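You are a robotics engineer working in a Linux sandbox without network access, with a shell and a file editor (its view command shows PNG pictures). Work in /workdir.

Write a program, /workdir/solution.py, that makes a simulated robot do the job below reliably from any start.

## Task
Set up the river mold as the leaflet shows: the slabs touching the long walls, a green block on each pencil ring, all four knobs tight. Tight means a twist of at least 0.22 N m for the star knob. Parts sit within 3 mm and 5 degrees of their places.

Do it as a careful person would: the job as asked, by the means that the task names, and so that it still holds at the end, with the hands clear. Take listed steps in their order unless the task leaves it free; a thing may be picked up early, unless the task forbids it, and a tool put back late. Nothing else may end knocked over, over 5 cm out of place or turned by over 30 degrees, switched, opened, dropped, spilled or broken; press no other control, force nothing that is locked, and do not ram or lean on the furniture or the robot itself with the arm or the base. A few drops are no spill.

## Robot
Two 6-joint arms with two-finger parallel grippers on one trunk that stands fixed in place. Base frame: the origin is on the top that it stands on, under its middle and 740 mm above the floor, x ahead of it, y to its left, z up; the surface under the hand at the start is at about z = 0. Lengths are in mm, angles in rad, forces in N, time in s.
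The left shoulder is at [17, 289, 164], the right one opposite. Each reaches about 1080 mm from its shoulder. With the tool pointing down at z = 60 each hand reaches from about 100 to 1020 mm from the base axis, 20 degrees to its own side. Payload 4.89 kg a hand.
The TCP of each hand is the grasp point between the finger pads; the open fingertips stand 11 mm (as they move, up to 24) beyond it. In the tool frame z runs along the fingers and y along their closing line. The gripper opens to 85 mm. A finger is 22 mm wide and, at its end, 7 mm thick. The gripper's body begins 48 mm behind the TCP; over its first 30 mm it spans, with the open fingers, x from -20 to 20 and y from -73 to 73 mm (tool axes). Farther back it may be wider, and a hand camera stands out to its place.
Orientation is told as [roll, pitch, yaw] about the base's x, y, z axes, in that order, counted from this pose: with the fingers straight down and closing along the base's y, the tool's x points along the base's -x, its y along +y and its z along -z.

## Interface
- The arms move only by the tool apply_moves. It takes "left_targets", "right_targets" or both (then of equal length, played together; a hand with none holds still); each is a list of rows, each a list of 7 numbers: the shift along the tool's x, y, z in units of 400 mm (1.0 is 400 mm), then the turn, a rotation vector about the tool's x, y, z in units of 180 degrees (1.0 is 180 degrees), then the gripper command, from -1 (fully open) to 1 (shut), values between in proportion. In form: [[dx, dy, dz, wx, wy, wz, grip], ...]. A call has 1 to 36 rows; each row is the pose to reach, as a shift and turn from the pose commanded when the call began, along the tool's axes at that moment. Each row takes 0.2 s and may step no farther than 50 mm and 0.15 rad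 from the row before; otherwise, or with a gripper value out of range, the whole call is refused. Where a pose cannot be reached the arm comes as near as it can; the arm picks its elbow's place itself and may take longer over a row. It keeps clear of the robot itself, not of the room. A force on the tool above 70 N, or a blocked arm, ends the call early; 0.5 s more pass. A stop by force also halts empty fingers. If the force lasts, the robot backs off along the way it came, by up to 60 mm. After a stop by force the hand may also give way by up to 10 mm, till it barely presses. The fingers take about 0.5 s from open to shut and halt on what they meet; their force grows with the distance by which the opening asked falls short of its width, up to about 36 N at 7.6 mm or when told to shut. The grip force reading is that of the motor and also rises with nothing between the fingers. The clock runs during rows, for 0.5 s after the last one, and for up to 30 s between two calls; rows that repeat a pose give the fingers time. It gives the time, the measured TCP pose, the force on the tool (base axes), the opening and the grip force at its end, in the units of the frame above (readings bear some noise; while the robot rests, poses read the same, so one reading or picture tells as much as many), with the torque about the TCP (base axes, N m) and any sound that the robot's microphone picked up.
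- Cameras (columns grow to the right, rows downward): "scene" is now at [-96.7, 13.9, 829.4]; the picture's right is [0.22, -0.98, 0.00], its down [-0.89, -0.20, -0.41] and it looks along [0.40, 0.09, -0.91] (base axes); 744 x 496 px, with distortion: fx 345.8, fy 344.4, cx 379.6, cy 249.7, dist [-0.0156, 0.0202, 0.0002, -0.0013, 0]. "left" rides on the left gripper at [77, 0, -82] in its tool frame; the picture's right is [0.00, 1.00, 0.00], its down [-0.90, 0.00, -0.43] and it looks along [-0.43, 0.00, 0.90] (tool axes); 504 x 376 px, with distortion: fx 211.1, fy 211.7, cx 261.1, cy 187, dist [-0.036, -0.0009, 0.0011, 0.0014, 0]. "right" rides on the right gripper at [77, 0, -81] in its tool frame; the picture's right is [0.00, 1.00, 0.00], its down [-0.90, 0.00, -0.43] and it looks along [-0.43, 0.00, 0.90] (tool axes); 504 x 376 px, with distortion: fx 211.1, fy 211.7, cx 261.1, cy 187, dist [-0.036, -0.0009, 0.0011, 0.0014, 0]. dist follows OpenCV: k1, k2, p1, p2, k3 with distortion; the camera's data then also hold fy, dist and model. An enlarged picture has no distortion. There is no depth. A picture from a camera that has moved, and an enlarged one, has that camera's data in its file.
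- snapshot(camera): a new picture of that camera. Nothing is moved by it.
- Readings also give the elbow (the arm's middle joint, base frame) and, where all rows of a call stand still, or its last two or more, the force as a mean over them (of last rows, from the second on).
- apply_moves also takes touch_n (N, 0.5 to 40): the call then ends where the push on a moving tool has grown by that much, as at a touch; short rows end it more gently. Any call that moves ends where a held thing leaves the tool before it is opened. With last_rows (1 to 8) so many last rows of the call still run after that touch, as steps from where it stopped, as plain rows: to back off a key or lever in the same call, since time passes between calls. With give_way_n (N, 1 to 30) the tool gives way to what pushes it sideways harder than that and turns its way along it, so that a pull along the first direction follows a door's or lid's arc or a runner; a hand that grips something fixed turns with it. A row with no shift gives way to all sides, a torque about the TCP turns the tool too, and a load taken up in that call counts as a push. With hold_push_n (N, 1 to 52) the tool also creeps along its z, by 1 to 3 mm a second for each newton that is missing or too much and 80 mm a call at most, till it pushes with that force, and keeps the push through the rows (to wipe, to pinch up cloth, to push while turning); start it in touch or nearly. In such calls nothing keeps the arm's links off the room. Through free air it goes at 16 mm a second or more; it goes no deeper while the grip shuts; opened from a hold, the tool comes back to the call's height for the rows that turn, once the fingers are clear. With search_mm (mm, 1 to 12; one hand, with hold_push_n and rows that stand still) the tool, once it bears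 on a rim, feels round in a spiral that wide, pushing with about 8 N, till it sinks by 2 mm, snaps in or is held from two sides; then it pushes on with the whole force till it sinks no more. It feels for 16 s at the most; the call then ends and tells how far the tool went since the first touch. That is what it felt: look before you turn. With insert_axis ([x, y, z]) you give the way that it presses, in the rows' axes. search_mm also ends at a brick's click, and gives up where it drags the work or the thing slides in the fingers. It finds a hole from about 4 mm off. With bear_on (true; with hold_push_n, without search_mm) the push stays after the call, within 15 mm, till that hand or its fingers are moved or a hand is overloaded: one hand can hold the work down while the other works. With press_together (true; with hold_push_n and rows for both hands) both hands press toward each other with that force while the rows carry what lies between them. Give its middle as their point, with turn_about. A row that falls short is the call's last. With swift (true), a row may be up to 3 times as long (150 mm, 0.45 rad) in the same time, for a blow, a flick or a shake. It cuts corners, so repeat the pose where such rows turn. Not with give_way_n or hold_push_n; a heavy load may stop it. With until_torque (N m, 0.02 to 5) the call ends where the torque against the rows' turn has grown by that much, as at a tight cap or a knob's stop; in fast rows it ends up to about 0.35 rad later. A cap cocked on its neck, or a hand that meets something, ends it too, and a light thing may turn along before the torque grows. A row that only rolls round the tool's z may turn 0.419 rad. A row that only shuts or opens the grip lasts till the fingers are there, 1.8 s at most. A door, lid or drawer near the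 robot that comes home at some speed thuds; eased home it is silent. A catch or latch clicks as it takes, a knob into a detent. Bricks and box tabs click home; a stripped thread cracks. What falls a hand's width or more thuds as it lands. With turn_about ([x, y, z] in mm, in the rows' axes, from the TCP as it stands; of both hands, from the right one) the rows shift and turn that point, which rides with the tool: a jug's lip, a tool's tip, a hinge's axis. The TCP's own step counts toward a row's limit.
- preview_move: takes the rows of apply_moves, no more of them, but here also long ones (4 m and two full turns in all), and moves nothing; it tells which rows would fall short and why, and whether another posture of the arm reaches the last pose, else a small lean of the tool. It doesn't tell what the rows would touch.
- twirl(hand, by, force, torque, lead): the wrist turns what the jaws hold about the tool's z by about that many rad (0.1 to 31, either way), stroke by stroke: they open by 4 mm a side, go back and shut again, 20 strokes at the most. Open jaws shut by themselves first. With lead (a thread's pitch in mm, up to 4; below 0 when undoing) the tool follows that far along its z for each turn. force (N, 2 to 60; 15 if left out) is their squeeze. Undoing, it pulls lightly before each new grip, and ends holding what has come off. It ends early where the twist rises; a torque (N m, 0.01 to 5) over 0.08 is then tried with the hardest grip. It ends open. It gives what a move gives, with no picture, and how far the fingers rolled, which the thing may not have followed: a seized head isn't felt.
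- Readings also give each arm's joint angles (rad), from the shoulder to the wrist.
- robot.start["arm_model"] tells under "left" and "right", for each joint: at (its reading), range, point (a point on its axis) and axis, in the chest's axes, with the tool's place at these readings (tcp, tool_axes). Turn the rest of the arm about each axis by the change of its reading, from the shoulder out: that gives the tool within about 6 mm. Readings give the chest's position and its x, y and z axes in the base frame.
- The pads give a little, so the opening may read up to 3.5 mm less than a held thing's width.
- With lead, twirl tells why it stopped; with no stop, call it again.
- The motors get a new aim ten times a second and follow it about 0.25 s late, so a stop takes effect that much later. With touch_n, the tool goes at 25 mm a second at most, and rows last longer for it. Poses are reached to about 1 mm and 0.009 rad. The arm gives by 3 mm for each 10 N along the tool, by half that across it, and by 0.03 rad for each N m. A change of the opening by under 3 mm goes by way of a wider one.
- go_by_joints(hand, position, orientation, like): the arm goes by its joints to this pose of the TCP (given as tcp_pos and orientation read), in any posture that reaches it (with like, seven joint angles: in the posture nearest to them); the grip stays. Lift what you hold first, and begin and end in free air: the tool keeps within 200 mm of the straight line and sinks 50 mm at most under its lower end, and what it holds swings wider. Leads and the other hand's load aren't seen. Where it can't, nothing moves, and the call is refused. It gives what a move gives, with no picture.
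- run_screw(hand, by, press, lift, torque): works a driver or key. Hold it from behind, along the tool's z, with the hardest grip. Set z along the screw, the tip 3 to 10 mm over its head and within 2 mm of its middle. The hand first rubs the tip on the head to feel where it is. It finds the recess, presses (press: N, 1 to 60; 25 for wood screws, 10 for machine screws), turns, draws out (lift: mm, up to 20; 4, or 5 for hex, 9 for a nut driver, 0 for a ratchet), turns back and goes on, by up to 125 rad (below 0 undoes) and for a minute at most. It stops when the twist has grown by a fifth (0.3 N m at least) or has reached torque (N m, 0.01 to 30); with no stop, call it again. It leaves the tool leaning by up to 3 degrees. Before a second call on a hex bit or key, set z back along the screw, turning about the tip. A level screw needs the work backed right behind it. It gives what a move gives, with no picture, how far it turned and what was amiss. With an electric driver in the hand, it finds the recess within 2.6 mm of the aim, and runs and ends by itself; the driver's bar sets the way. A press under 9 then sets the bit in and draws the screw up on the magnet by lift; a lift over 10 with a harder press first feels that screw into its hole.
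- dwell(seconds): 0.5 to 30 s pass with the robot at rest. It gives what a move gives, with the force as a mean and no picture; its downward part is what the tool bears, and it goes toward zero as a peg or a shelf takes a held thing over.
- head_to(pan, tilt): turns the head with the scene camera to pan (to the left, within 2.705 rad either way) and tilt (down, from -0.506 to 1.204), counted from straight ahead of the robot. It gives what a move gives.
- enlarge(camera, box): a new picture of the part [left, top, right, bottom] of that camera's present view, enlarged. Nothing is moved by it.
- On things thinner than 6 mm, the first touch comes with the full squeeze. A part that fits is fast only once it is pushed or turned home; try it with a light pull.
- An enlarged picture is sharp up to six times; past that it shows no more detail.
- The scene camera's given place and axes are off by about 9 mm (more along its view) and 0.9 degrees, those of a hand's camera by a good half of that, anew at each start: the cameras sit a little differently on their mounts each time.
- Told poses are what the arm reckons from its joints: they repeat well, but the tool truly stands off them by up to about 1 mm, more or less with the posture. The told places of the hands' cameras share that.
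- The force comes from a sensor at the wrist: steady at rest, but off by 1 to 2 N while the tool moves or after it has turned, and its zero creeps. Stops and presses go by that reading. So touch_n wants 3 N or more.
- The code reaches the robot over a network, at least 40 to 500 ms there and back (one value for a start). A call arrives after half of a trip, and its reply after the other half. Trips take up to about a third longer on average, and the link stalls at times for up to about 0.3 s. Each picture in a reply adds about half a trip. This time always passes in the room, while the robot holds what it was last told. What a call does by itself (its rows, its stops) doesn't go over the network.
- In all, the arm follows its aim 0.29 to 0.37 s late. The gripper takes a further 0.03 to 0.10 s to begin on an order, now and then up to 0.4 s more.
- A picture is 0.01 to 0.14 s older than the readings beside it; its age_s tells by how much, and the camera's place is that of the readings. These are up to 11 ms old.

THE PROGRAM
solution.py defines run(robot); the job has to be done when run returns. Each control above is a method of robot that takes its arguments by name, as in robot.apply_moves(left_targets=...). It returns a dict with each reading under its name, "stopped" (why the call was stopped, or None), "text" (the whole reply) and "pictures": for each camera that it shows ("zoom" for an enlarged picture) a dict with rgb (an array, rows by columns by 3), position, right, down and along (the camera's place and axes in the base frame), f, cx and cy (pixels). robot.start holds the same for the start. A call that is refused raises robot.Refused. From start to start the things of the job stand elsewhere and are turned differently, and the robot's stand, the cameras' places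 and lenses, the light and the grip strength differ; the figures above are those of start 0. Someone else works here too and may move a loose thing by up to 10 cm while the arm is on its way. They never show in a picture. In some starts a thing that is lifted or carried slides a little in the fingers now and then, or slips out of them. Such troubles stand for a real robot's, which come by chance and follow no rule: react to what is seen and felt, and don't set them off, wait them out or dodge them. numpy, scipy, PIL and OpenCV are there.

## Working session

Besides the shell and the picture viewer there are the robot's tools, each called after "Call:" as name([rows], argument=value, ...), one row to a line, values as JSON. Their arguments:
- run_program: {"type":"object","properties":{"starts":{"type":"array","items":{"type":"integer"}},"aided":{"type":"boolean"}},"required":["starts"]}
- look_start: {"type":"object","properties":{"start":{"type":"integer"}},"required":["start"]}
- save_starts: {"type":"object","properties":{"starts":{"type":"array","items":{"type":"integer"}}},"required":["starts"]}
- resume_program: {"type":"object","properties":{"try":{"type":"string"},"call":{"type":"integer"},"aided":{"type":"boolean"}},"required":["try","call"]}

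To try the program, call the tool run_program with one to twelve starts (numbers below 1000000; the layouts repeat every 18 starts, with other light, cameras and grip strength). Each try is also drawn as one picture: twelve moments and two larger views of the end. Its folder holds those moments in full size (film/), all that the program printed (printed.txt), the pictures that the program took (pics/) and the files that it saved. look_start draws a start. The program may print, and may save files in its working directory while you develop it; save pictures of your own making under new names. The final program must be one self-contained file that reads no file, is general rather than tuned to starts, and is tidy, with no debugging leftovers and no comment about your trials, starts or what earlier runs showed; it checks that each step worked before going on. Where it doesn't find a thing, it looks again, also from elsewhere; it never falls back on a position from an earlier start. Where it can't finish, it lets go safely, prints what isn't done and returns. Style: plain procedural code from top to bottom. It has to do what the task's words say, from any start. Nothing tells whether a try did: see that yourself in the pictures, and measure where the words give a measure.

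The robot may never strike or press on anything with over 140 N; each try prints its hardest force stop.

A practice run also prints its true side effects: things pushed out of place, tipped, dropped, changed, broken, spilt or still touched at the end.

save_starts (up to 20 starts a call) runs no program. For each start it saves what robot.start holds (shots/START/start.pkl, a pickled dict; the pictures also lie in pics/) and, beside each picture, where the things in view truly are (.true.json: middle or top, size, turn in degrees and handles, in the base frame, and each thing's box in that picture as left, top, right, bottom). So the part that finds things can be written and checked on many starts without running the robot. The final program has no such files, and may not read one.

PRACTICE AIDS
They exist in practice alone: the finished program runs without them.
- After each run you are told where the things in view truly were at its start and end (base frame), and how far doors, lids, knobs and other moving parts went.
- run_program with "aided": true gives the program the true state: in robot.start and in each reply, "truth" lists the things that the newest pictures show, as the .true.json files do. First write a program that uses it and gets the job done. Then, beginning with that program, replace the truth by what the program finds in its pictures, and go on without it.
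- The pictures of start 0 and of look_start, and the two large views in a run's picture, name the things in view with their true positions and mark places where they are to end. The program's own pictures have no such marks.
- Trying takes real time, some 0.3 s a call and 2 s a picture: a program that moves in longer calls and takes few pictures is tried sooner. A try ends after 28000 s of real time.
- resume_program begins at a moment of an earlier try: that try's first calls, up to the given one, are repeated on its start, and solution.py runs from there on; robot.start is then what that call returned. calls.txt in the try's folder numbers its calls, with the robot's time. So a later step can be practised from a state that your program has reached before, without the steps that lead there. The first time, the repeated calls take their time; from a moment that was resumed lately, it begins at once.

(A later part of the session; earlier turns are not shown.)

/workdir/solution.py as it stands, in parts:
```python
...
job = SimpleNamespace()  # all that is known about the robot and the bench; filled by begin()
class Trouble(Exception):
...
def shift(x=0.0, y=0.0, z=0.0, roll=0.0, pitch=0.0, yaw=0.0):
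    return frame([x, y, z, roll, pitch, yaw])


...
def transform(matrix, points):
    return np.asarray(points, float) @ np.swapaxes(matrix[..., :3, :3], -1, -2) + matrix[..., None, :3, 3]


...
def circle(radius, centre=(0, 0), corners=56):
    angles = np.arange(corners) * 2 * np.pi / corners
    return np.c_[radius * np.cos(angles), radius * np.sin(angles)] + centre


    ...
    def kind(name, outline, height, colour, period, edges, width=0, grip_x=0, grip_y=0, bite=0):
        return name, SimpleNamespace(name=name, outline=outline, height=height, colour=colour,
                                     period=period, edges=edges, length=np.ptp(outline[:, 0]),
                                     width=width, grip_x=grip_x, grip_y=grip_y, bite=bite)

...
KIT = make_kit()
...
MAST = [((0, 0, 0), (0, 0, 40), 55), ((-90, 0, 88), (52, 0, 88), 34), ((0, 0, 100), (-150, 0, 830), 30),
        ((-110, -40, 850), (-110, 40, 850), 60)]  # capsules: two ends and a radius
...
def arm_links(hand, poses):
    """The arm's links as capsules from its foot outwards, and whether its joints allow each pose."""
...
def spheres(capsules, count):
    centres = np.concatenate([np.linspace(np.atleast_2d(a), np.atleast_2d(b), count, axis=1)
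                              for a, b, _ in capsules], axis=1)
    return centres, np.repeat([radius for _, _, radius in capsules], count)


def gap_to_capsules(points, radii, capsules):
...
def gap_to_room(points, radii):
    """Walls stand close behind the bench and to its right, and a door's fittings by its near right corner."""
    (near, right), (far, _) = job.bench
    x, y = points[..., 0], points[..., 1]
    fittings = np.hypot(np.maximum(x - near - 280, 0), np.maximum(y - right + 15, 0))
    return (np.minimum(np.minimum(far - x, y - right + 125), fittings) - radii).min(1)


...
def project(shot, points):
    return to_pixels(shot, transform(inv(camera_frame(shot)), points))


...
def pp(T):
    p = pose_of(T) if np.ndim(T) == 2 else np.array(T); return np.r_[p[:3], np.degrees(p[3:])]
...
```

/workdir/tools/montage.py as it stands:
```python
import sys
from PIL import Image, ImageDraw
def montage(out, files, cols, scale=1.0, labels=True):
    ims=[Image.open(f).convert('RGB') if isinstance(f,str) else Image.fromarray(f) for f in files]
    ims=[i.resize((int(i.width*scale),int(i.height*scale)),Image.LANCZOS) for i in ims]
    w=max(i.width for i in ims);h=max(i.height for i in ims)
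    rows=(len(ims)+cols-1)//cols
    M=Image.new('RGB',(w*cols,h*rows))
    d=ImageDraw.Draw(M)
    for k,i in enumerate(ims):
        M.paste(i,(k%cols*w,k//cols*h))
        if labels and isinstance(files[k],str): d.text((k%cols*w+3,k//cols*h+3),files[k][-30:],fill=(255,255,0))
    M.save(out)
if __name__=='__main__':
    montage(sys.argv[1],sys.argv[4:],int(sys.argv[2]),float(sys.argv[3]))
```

```bash
cd /workdir; for d in runs/007_start1 runs/007_start2; do cut -c1-260 $d/printed.txt | grep -v '^ *$' | head -30; done; cat runs/007_start1/calls.txt | cut -c1-150
cat > tools/lab.py <<'E'
"""Offline helpers: load a run's log and restore the job state of any picture."""
import sys,pickle,time,glob; sys.path.insert(0,'/workdir'); sys.path.insert(0,'/workdir/tools')
import solution as S
from solution import *
from montage import montage
def load(run):
    return pickle.load(open(glob.glob(f'/workdir/runs/{run}*/log.pkl')[0],'rb'))
def restore(e):
    import copy
    vars(job).clear(); vars(job).update(copy.deepcopy(e['job']))
    for p in job.loose+job.placed+[p for p in job.load.values() if p]: p.kind=KIT[p.kind.name]
    s=copy.copy(e['shot']); s.rgb=np.float32(s.rgb); return s
def show(shot,mask=True):
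    im=np.uint8(np.clip(shot.rgb,0,255)).copy()
    if mask: im[~shot.seen]=im[~shot.seen]//4*3+np.uint8([60,0,0])
    return im
def draw(im,shot,kind,place,col=(0,255,0),scale=1):
    for f in kind.edges:
        for p in project(shot,transform(place,f.points)):
            if abs(p).max()<3000: cv2.circle(im,tuple(np.int32(np.round((p+.5)*scale-.5))),0,col)
    return im
NAMES={'walnut slab':'slab','long wall':'long wall','short wall':'short wall','clamp bar':'bar','hold-down block':'block','star knob':'knob'}
def from_truth(t):
    k=KIT[NAMES[t['name']]]
    return SimpleNamespace(kind=k,frame=shift(t['centre'][0],t['centre'][1],t['foot_top_z'][0],yaw=np.radians(t['yaw']+(90 if k.name in('short wall','bar') else 0))))
E
cat > tmp/t2.py <<'E'
from lab import *
L=load('007_start1')
ims=[]
for e in L:
    s=restore(e); print(e['tag'],s.camera,None if e['drift'] is None else pp(e['drift']))
    ims.append(show(s))
montage('tmp/m1.png',[ims[0],ims[9]],2)
montage('tmp/m2.png',ims[1:9]+ims[10:],4,.8)
g=np.array([[280,-100,250,0,0,0.]])
links,al=arm_links('right',g); print(al)
for l in links: print(l)
c,r=spheres(links[1:],7)
print(gap_to_capsules(c,r,MAST),gap_to_room(c,r),[gap_to_capsules(c,r,[m]) for m in MAST])
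E
PYTHONPATH=tools python tmp/t2.py
```

```text
bench [ -48. -504.  740.  686.] leaflet [551.8   84.     0.     0.     0.    -1.15]
left fix [-3.37 -2.16 10.5   0.17 -0.04  0.46] plate [367.8   90.86   0.     0.     0.    89.98] [-0.37 -0.22 -0.38]
right fix [-2.55  5.34  0.5   0.34 -0.38 -0.33] plate [368.37  88.99   0.     0.     0.    90.57] [-0.2   0.61  0.27]
real 93 cpu 6 pictures 12
Traceback (most recent call last):
  File "solution.py", line 777, in run
    try: _run(Rec(robot))
         ~~~~^^^^^^^^^^^^
  File "solution.py", line 706, in run
    travel('right',np.array([280,-100,250,0,0,0.])); look('right'); absorb(); look('scene'); absorb()
    ~~~~~~^^^^^^^^^^^^^^^^^^^^^^^^^^^^^^^^^^^^^^^^^
  File "solution.py", line 363, in travel
    raise Trouble(f"no room for the {hand} hand at {np.round(goal[:3])}")
<run_path>.Trouble: no room for the right hand at [ 280. -100.  250.]
bench [ -50. -504.  742.  684.] leaflet [515.71 104.     0.     0.     0.    -2.29]
left fix [ 0.48  7.61 -5.81  0.38  0.03  0.09] plate [367.71  90.74   0.     0.     0.    89.68] [ 0.28 -0.04 -0.23]
right fix [ 5.94 -1.95 -3.71 -0.18 -0.31  0.03] plate [369.01  90.33   0.     0.     0.    89.04] [-0.37 -0.46  0.2 ]
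real 92 cpu 6 pictures 12
Traceback (most recent call last):
  File "solution.py", line 777, in run
    try: _run(Rec(robot))
         ~~~~^^^^^^^^^^^^
  File "solution.py", line 706, in run
    travel('right',np.array([280,-100,250,0,0,0.])); look('right'); absorb(); look('scene'); absorb()
    ~~~~~~^^^^^^^^^^^^^^^^^^^^^^^^^^^^^^^^^^^^^^^^^
  File "solution.py", line 363, in travel
    raise Trouble(f"no room for the {hand} hand at {np.round(goal[:3])}")
<run_path>.Trouble: no room for the right hand at [ 280. -100.  250.]
1 1.0 s apply_moves
2 4.0 s apply_moves
3 5.1 s apply_moves
4 6.5 s apply_moves
5 6.7 s snapshot
6 11.1 s apply_moves
7 15.1 s apply_moves
8 15.3 s snapshot
9 19.2 s apply_moves
10 19.4 s snapshot
11 23.3 s apply_moves
12 23.5 s snapshot
13 27.4 s apply_moves
14 27.6 s snapshot
15 33.8 s apply_moves
16 37.5 s apply_moves
17 37.7 s snapshot
18 41.4 s apply_moves
19 41.6 s snapshot
20 45.6 s apply_moves
21 45.8 s snapshot
22 49.7 s apply_moves
23 49.9 s snapshot
24 51.5 s snapshot
25 57.5 s apply_moves
26 57.7 s snapshot
27 58.1 s snapshotTraceback (most recent call last):
  File "/workdir/tmp/t2.py", line 1, in <module>
    from lab import *
  File "/workdir/tools/lab.py", line 3, in <module>
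    import solution as S
  File "/workdir/solution.py", line 9, in <module>
    import cv2
ModuleNotFoundError: No module named 'cv2'
```

View /workdir/tmp/m1.png

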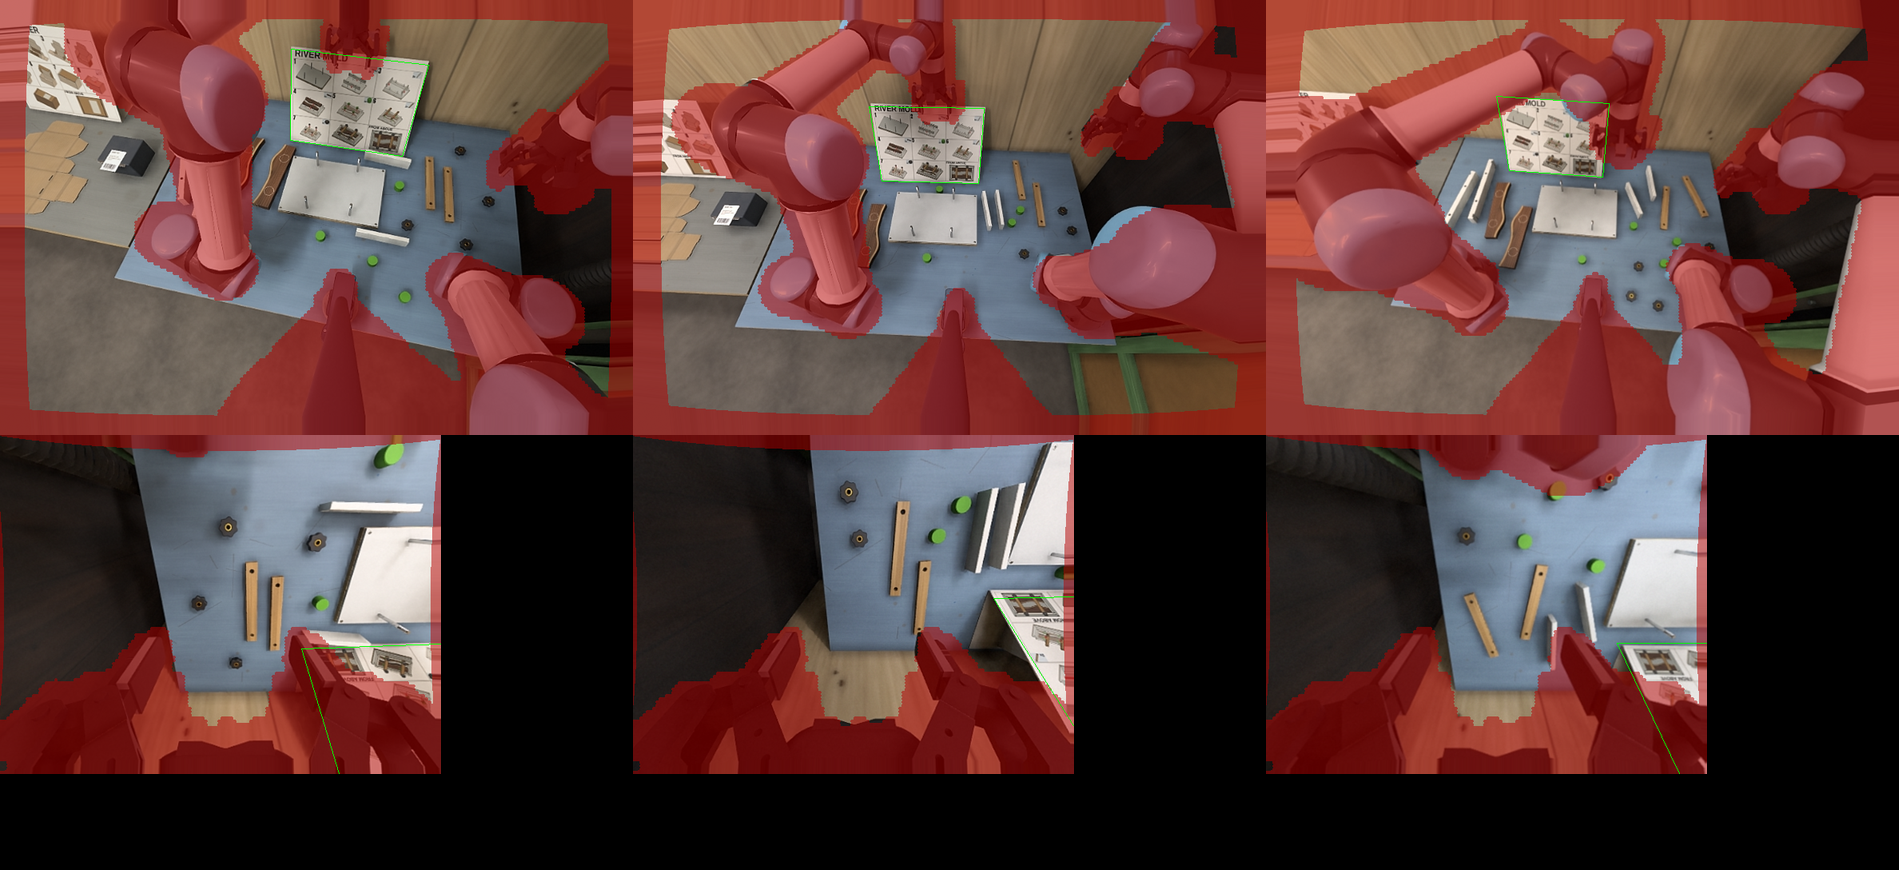

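View /workdir/tmp/m2.png

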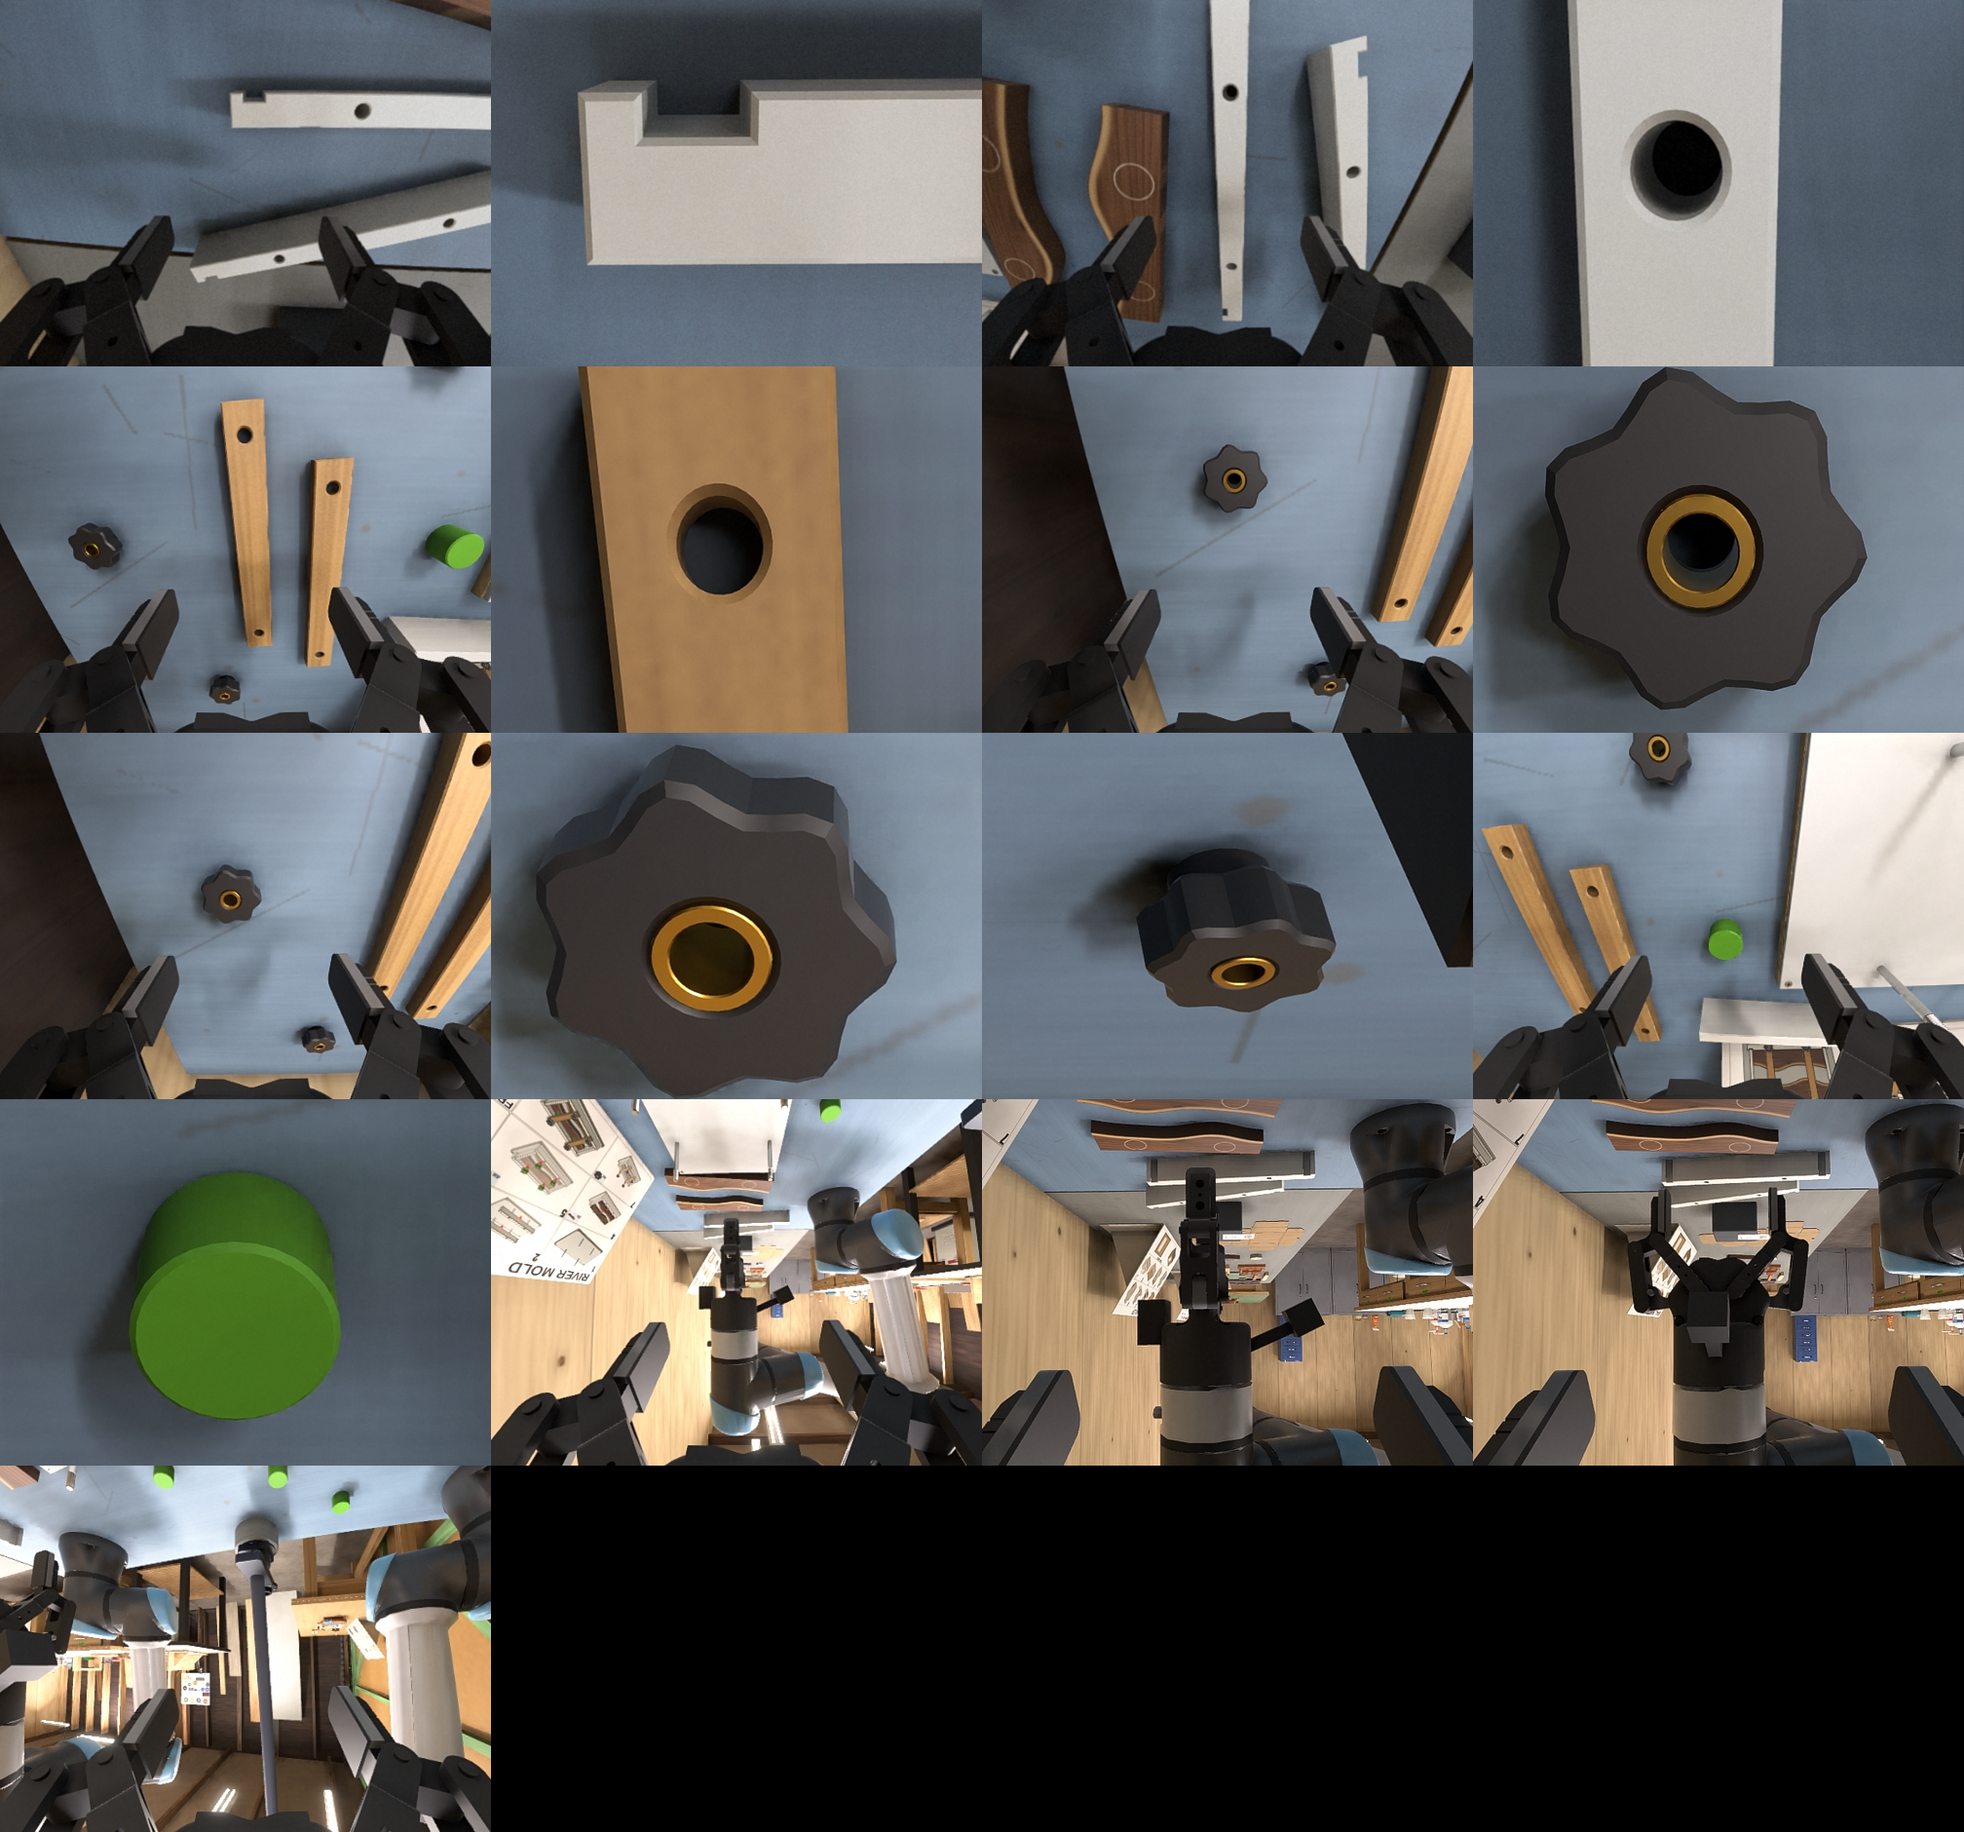

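```bash
cd /workdir && echo $PYTHONPATH; cat > py <<'E'
#!/bin/sh
cd /workdir && PYTHONPATH=$PYTHONPATH:/workdir/tools exec python "$@"
E
chmod +x py; ./py tmp/t2.py
```

```text
 scene None
 right [ 0.06 -0.99  0.66  0.29 -0.19  0.19]
 right [-0.43  0.56 -0.53  0.26  0.1  -0.29]
 right [ 0.7  -0.38 -0.05  0.35  0.26  0.1 ]
 right [-0.62 -0.32 -0.5   0.05  0.15 -0.2 ]
 left [ 0.11  0.3  -0.14 -0.03  0.03 -0.24]
 left [ 0.4  -0.61  0.57 -0.16 -0.05  0.38]
 left [ 0.63  0.69 -0.15 -0.05  0.18  0.03]
 left [-0.44 -0.18  0.13  0.09  0.28 -0.31]
survey scene None
survey left [-0.08  0.19  0.52  0.19  0.06 -0.06]
survey right [ 1.69  0.37 -1.43  0.31 -0.27  0.31]
[ True]
(array([[  59.9, -419.9,    0. ]]), array([[  59.9, -419.9,  163.9]]), 70)
(array([[  59.9, -419.9,  163.9]]), array([[ -26.74, -297.45,  163.9 ]]), 64)
(array([[ -19.81, -307.25,  163.9 ]]), array([[-117.23, -376.18,  571.8 ]]), 54)
(array([[-124.16, -366.39,  571.8 ]]), array([[ -37.52, -488.83,  571.8 ]]), 64)
(array([[ -41.56, -483.12,  571.8 ]]), array([[ 271.73, -261.43,  492.  ]]), 42)
(array([[ 279.24, -272.04,  492.  ]]), array([[ 198.37, -157.76,  492.  ]]), 44)
(array([[ 186.13, -166.43,  492.  ]]), array([[ 280., -100.,  492.]]), 44)
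(array([[ 280., -100.,  507.]]), array([[ 280., -100.,  382.]]), 42)
[203.75] [-33.83] [array([204.34]), array([208.99]), array([203.75]), array([305.1])]
```

View /workdir/tmp/m1.png

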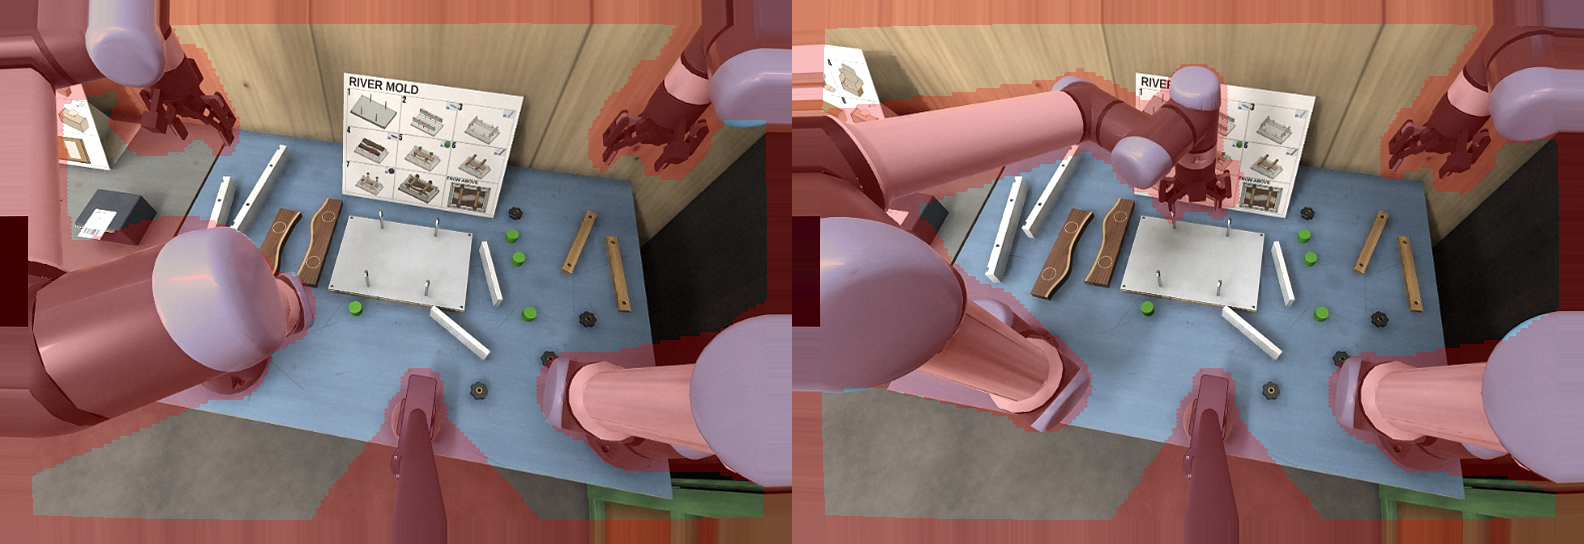

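View /workdir/tmp/m2.png

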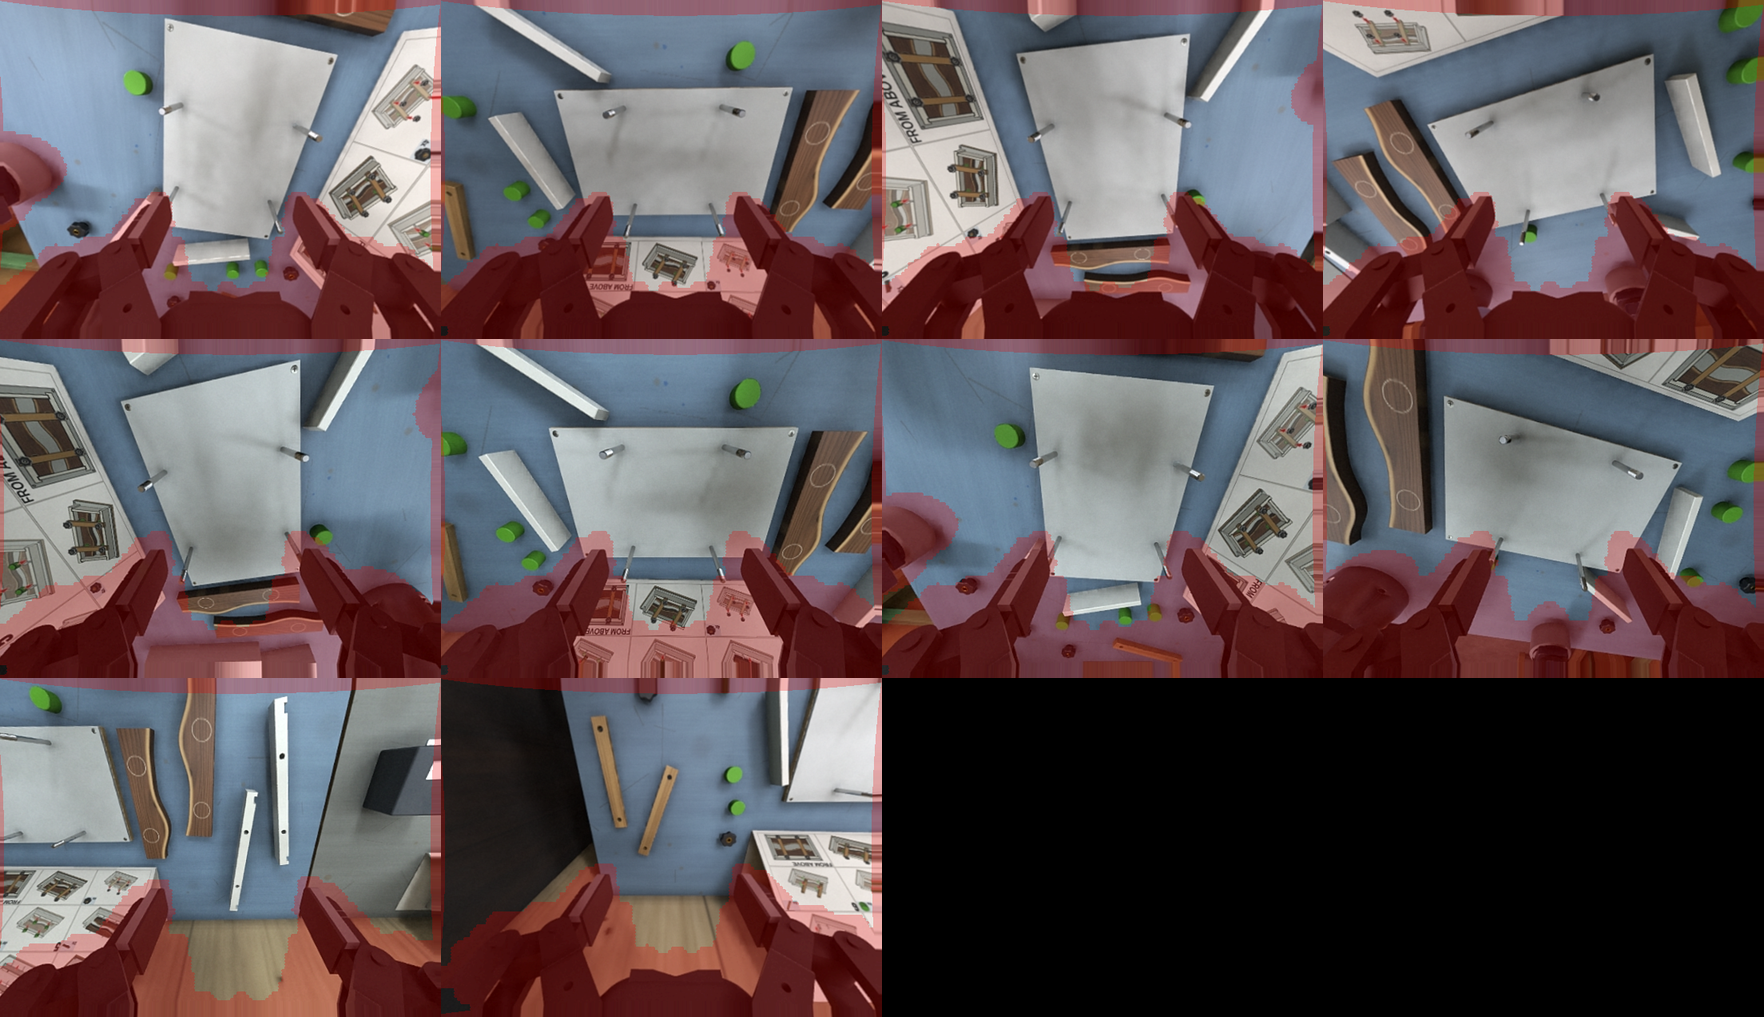

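```bash
cd /workdir && ls runs/004_start0/pics/*scene.png runs/005_start0/pics/*scene.png runs/006_start7/pics/*scene.png; grep -h -i -E "block|door|stopp" runs/00[3456]*/printed.txt | cut -c1-400 | head -30; python tools/montage.py tmp/m1.png 3 0.8 $(ls runs/004_start0/pics/*scene.png | tail -n +2 | head -6)
```

```text
runs/004_start0/pics/000_scene.png
runs/004_start0/pics/005_scene.png
runs/004_start0/pics/007_scene.png
runs/004_start0/pics/009_scene.png
runs/004_start0/pics/011_scene.png
runs/004_start0/pics/013_scene.png
runs/004_start0/pics/015_scene.png
runs/005_start0/pics/000_scene.png
runs/006_start7/pics/000_scene.png
dict_keys(['stopped', 'text', 'taken', 'truth', 'pictures']) taken
right t 57.9 at [ 442.1 -402.9   60.9] err [83.1 13.1  0.9] [0.0003 0.2061 0.0164] stopped in row 3 (right hand): the arm was blocked (forearm on something outside); the commanded pose is now the measured one [0.0, 0.2, 0.5] 85.2
{'stopped': None, 'text': "right hand would fall short: row 9, 10 (row 9: the arm would meet the robot's body; short by 43.0 mm and 0.0 rad; another posture of the arm reaches the last pose)", 'right hand would fall short': "row 9, 10 (row 9: the arm would meet the robot's body; short by 43.0 mm and 0.0 rad; another posture of the arm reaches the last pose)", 'truth': [{'name': 'walnut slab', 'cen
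{'stopped': None, 'text': "right hand would fall short: row 7, 8, 9, 10 (row 7: the arm would meet the robot's body; short by 14.0 mm and 0.0 rad; no clear posture reaches the last pose from here)", 'right hand would fall short': "row 7, 8, 9, 10 (row 7: the arm would meet the robot's body; short by 14.0 mm and 0.0 rad; no clear posture reaches the last pose from here)", 'truth': [{'name': 'walnut
{'stopped': None, 'text': "right hand would fall short: row 8, 9, 10 (row 8: the arm would meet the robot's body; short by 47.0 mm and 0.0 rad; no clear posture reaches the last pose from here; it does with the tool turned by [0.0, 0.524, 0.0] rad about the base axes)", 'right hand would fall short': "row 8, 9, 10 (row 8: the arm would meet the robot's body; short by 47.0 mm and 0.0 rad; no clear 
{'stopped': None, 'text': "right hand would fall short: row 8, 9, 10 (row 8: the arm would meet the robot's body; short by 7.0 mm and 0.0 rad; another posture of the arm reaches the last pose)", 'right hand would fall short': "row 8, 9, 10 (row 8: the arm would meet the robot's body; short by 7.0 mm and 0.0 rad; another posture of the arm reaches the last pose)", 'truth': [{'name': 'walnut slab', 
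{'stopped': None, 'text': "right hand would fall short: row 9 (row 9: the arm would meet the robot's body; short by 13.0 mm and 0.0 rad; no clear posture reaches the last pose from here; it does with the tool turned by [0.0, 0.262, 0.0] rad about the base axes)", 'right hand would fall short': "row 9 (row 9: the arm would meet the robot's body; short by 13.0 mm and 0.0 rad; no clear posture reache
{'stopped': None, 'text': 'every row is in reach', 'every row is in reach': '', 'truth': [{'name': 'walnut slab', 'centre': [390.0, 302.0, 10.0], 'size': [258.0, 63.0, 20.0], 'yaw': 173.0, 'tilt': 0, 'foot_top_z': [0.0, 20.0]}, {'name': 'short wall', 'centre': [519.0, -74.0, 22.0], 'size': [12.0, 159.0, 44.0], 'yaw': -5.0, 'tilt': 0, 'foot_top_z': [0.0, 44.0]}, {'name': 'clamp bar', 'centre': [428
{'stopped': None, 'text': "right hand would fall short: row 7, 8 (row 7: the arm would meet the robot's body; short by 16.0 mm and 0.0 rad; no clear posture reaches the last pose from here; it does with the tool turned by [-0.192, 0.192, 0.0] rad about the base axes)", 'right hand would fall short': "row 7, 8 (row 7: the arm would meet the robot's body; short by 16.0 mm and 0.0 rad; no clear postu
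right t 69.2 at [ 520.1 -486.6   60.1] err [ 0.1 43.4  0.1] [-0.005  0.     0.   ] stopped in row 23 (right hand): the arm was blocked (forearm on something outside); the commanded pose is now the measured one [-0.1, -0.1, 0.3] 85.3
right t 85.3 at [ 384.6 -380.8   79.5] err [ 4.6 84.2 -0.5] [0.002 0.005 0.002] stopped in row 15 (right hand): the arm was blocked (forearm on something outside); the commanded pose is now the measured one [-0.3, -0.5, 1.0] 85.3
right t 102.8 at [ 351.1 -381.4  299.5] err [ 1.1 68.6 -0.5] [0.004 0.007 0.004] stopped in row 18 (right hand): the arm was blocked (forearm on something outside); the commanded pose is now the measured one [0.1, -0.5, 0.0] 85.3
```

View /workdir/tmp/m1.png

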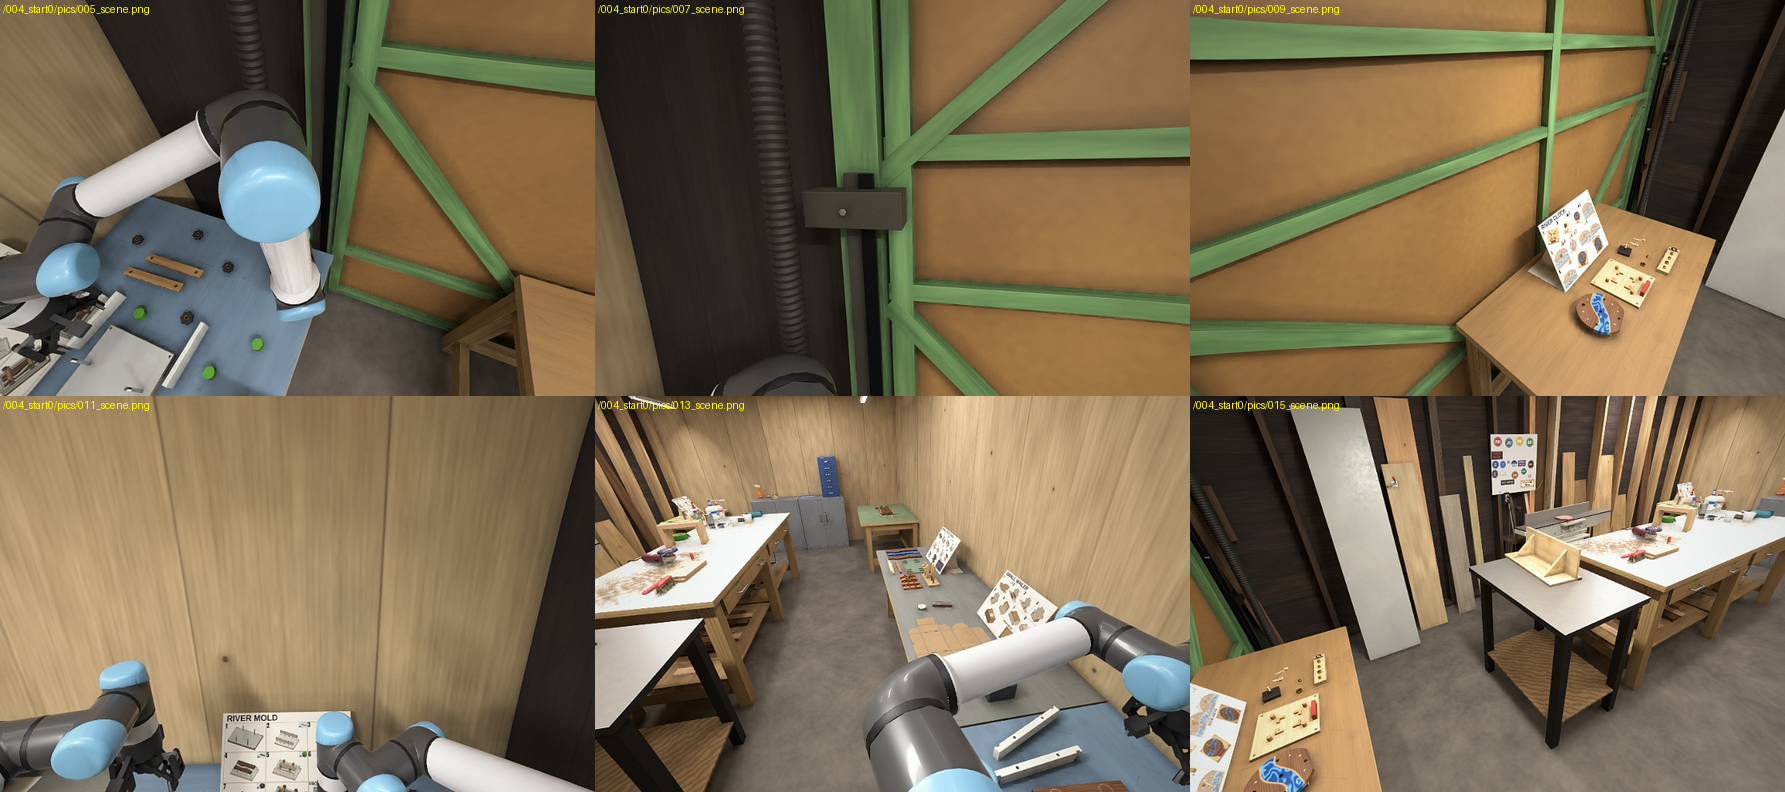

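```bash
cd /workdir && cat > tmp/t3.py <<'E'
from lab import *
import json
j=json.load(open('runs/004_start0/pics/007_scene.json')); print(j)
def ray(j,u,v):
    return np.array(j['along'])+np.array(j['right'])*(u-j['cx'])/j['f']+np.array(j['down'])*(v-j['cy'])/j['f']
for name,(u,v) in dict(br_r=(906,190),br_l=(805,195),spring_l=(758,200),frame_r=(912,100),jamb_l=(828,100)).items():
    r=ray(j,(u-595)/.8,v/.8); p=np.array(j['position'])
    print(name,[np.round(p+r*(y-p[1])/r[1]) for y in (-520,-560,-600,-640)])
j=json.load(open('runs/004_start0/pics/005_scene.json'))
for name,(u,v) in dict(f1=(332,292),f2=(440,333)).items():
    r=ray(j,u/.8,v/.8); p=np.array(j['position']); print(name,p+r*(-740-p[2])/r[2])
L=load('007_start1'); restore(L[-1])
for g in [(442.1,-402.9,60.9,0,.206,0),(520.1,-486.6,60,0,0,0),(384.6,-380.8,79.5,0,0,0),(351.1,-381.4,299.5,0,0,0),(150,-100,20,0,0,0),(150,-100,150,0,0,0),(61,-174,20,0,0,0),(61,-174,120,0,0,0),(250,-200,20,0,0,0),(250,-200,150,0,0,0),(283,161,100,0,0,0),(283,21,100,0,0,0),(200,0,100,0,0,0)]:
    l,a=arm_links('right',np.array([g],float)); print(g,a,'elbow',l[3][1],'knuckle',l[5][0])
E
./py tmp/t3.py; grep -n "right t" runs/003_start0/printed.txt runs/004_start0/printed.txt runs/005_start0/printed.txt runs/006_start7/printed.txt | cut -c1-120
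```

```text
{'position': [-141.9, -104.1, 917.0], 'right': [-0.9852, -0.1716, 0.0], 'down': [-0.0343, 0.197, -0.9798], 'along': [0.1681, -0.9653, -0.1999], 'f': 345.8, 'cx': 379.6, 'cy': 249.7, 'fy': 344.4, 'dist': [-0.0156, 0.0202, 0.0002, -0.0013, 0], 'model': 'radial', 'age_s': 0.032}
br_r [array([ -81., -520.,  847.]), array([ -75., -560.,  840.]), array([ -69., -600.,  833.]), array([ -63., -640.,  826.])]
br_l [array([  88., -520.,  833.]), array([ 110., -560.,  825.]), array([ 132., -600.,  817.]), array([ 154., -640.,  809.])]
spring_l [array([ 175., -520.,  822.]), array([ 206., -560.,  813.]), array([ 236., -600.,  804.]), array([ 267., -640.,  794.])]
frame_r [array([ -89., -520.,  978.]), array([ -84., -560.,  984.]), array([ -79., -600.,  990.]), array([ -74., -640.,  996.])]
jamb_l [array([  39., -520.,  981.]), array([  57., -560.,  987.]), array([  74., -600.,  994.]), array([  91., -640., 1000.])]
f1 [ -72.7  -676.17 -740.  ]
f2 [-672.93 -674.4  -740.  ]
(442.1, -402.9, 60.9, 0, 0.206, 0) [ True] elbow [[  87.71 -427.78  587.92]] knuckle [[ 359.12 -510.88  317.49]]
(520.1, -486.6, 60, 0, 0, 0) [ True] elbow [[ 124.94 -450.22  582.8 ]] knuckle [[ 370.31 -571.23  302.  ]]
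(384.6, -380.8, 79.5, 0, 0, 0) [ True] elbow [[ -34.35 -390.51  577.27]] knuckle [[ 247.45 -484.68  321.5 ]]
(351.1, -381.4, 299.5, 0, 0, 0) [ True] elbow [[-156.84 -342.68  521.23]] knuckle [[ 209.91 -479.72  541.5 ]]
(150, -100, 20, 0, 0, 0) [ True] elbow [[  51.96 -429.53  588.72]] knuckle [[ 194.4  -266.22  262.  ]]
(150, -100, 150, 0, 0, 0) [ True] elbow [[ -34.99 -534.97  561.87]] knuckle [[ 194.4  -266.22  392.  ]]
(61, -174, 20, 0, 0, 0) [ True] elbow [[ -19.13 -540.32  563.75]] knuckle [[ 123.18 -334.42  262.  ]]
(61, -174, 120, 0, 0, 0) [ True] elbow [[ -83.29 -638.08  499.34]] knuckle [[ 123.18 -334.42  362.  ]]
(250, -200, 20, 0, 0, 0) [ True] elbow [[  -1.4  -444.3   583.75]] knuckle [[ 208.87 -367.06  262.  ]]
(250, -200, 150, 0, 0, 0) [ True] elbow [[-132.43 -496.46  535.08]] knuckle [[ 208.87 -367.06  392.  ]]
(283, 161, 100, 0, 0, 0) [ True] elbow [[ 156.85 -273.13  550.79]] knuckle [[344.7   0.4 342. ]]
(283, 21, 100, 0, 0, 0) [ True] elbow [[ 105.17 -370.62  583.6 ]] knuckle [[ 318.44 -147.36  342.  ]]
(200, 0, 100, 0, 0, 0) [ True] elbow [[  69.99 -406.05  588.55]] knuckle [[ 254.28 -163.26  342.  ]]
runs/003_start0/printed.txt:26:right t 52.3 at [ 427.9 -290.    80.7] err [-0.1  0.   0.7] [-0.002  0.002  0.002] None [
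runs/003_start0/printed.txt:27:right t 54.6 at [ 478.7 -417.    59.5] err [-0.3 -1.  -0.5] [0.003 0.002 0.002] None [0.4
runs/003_start0/printed.txt:28:right t 57.9 at [ 442.1 -402.9   60.9] err [83.1 13.1  0.9] [0.0003 0.2061 0.0164] stoppe
runs/003_start0/printed.txt:29:right t 61.2 at [ 400.  -125.3   90.2] err [0.  0.7 0.2] [-0.004 -0.002  0.003] None [0.0
runs/003_start0/printed.txt:31:right t 68.1 at [ 350.2 -149.9  200. ] err [0.2 0.1 0. ] [ 0.005   0.002  -0.0038] None [
runs/003_start0/printed.txt:32:right t 70.5 at [329.3 -79.2 329.2] err [-0.7  0.8 -0.8] [-0.0072 -0.004  -0.0017] None [
runs/003_start0/printed.txt:34:right t 77.6 at [330.5 -80.7 330.4] err [ 0.5 -0.7  0.4] [ 0.005  -0.0026  0.0027] None [
runs/004_start0/printed.txt:2:right t 4.9 at [400.2 -50.6 199.5] err [ 0.2 -0.6 -0.5] [-0.005 -0.     0.002] None [0.0, 
runs/004_start0/printed.txt:9:right t 23.0 at [ 349.  -149.5  330.4] err [-1.   0.5  0.4] [ 0.0004 -0.0035 -0.0067] None
runs/004_start0/printed.txt:10:right t 25.2 at [ 550.4 -149.2  328.8] err [ 0.4  0.8 -1.2] [ 0.0024  0.0028 -0.001 ] Non
runs/004_start0/printed.txt:11:right t 27.6 at [ 400.2 -249.7  401.1] err [0.2 0.3 1.1] [-0.002  -0.      0.0038] None [
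runs/004_start0/printed.txt:12:right t 31.1 at [ 399.9 -100.7  199.9] err [-0.1 -0.7 -0.1] [-0.003 -0.003 -0.   ] None [
runs/005_start0/printed.txt:5:right t 109.2 at [ 209.3 -156.7  172.1] err [109.3  43.3  22.1] [ 0.1073  0.0261 -0.2346] 
runs/005_start0/printed.txt:6:right t 112.0 at [249.1 -49.3 150. ] err [-0.9  0.7  0. ] [-0.0048 -0.      0.0068] None [
runs/006_start7/printed.txt:36:right t 61.4 at [ 620.5 -550.3   60.3] err [ 0.5 -0.3  0.3] [ 0.    -0.001  0.   ] None [
runs/006_start7/printed.txt:38:right t 69.2 at [ 520.1 -486.6   60.1] err [ 0.1 43.4  0.1] [-0.005  0.     0.   ] stoppe
runs/006_start7/printed.txt:40:right t 78.4 at [ 439.6 -499.8   60.1] err [-0.4  0.2  0.1] [ 0.002 -0.    -0.002] None [
runs/006_start7/printed.txt:42:right t 85.3 at [ 384.6 -380.8   79.5] err [ 4.6 84.2 -0.5] [0.002 0.005 0.002] stopped i
runs/006_start7/printed.txt:44:right t 95.0 at [ 470.1 -519.5  299.7] err [ 0.1  0.5 -0.3] [0.    0.001 0.   ] None [-0.
runs/006_start7/printed.txt:46:right t 102.8 at [ 351.1 -381.4  299.5] err [ 1.1 68.6 -0.5] [0.004 0.007 0.004] stopped 
```

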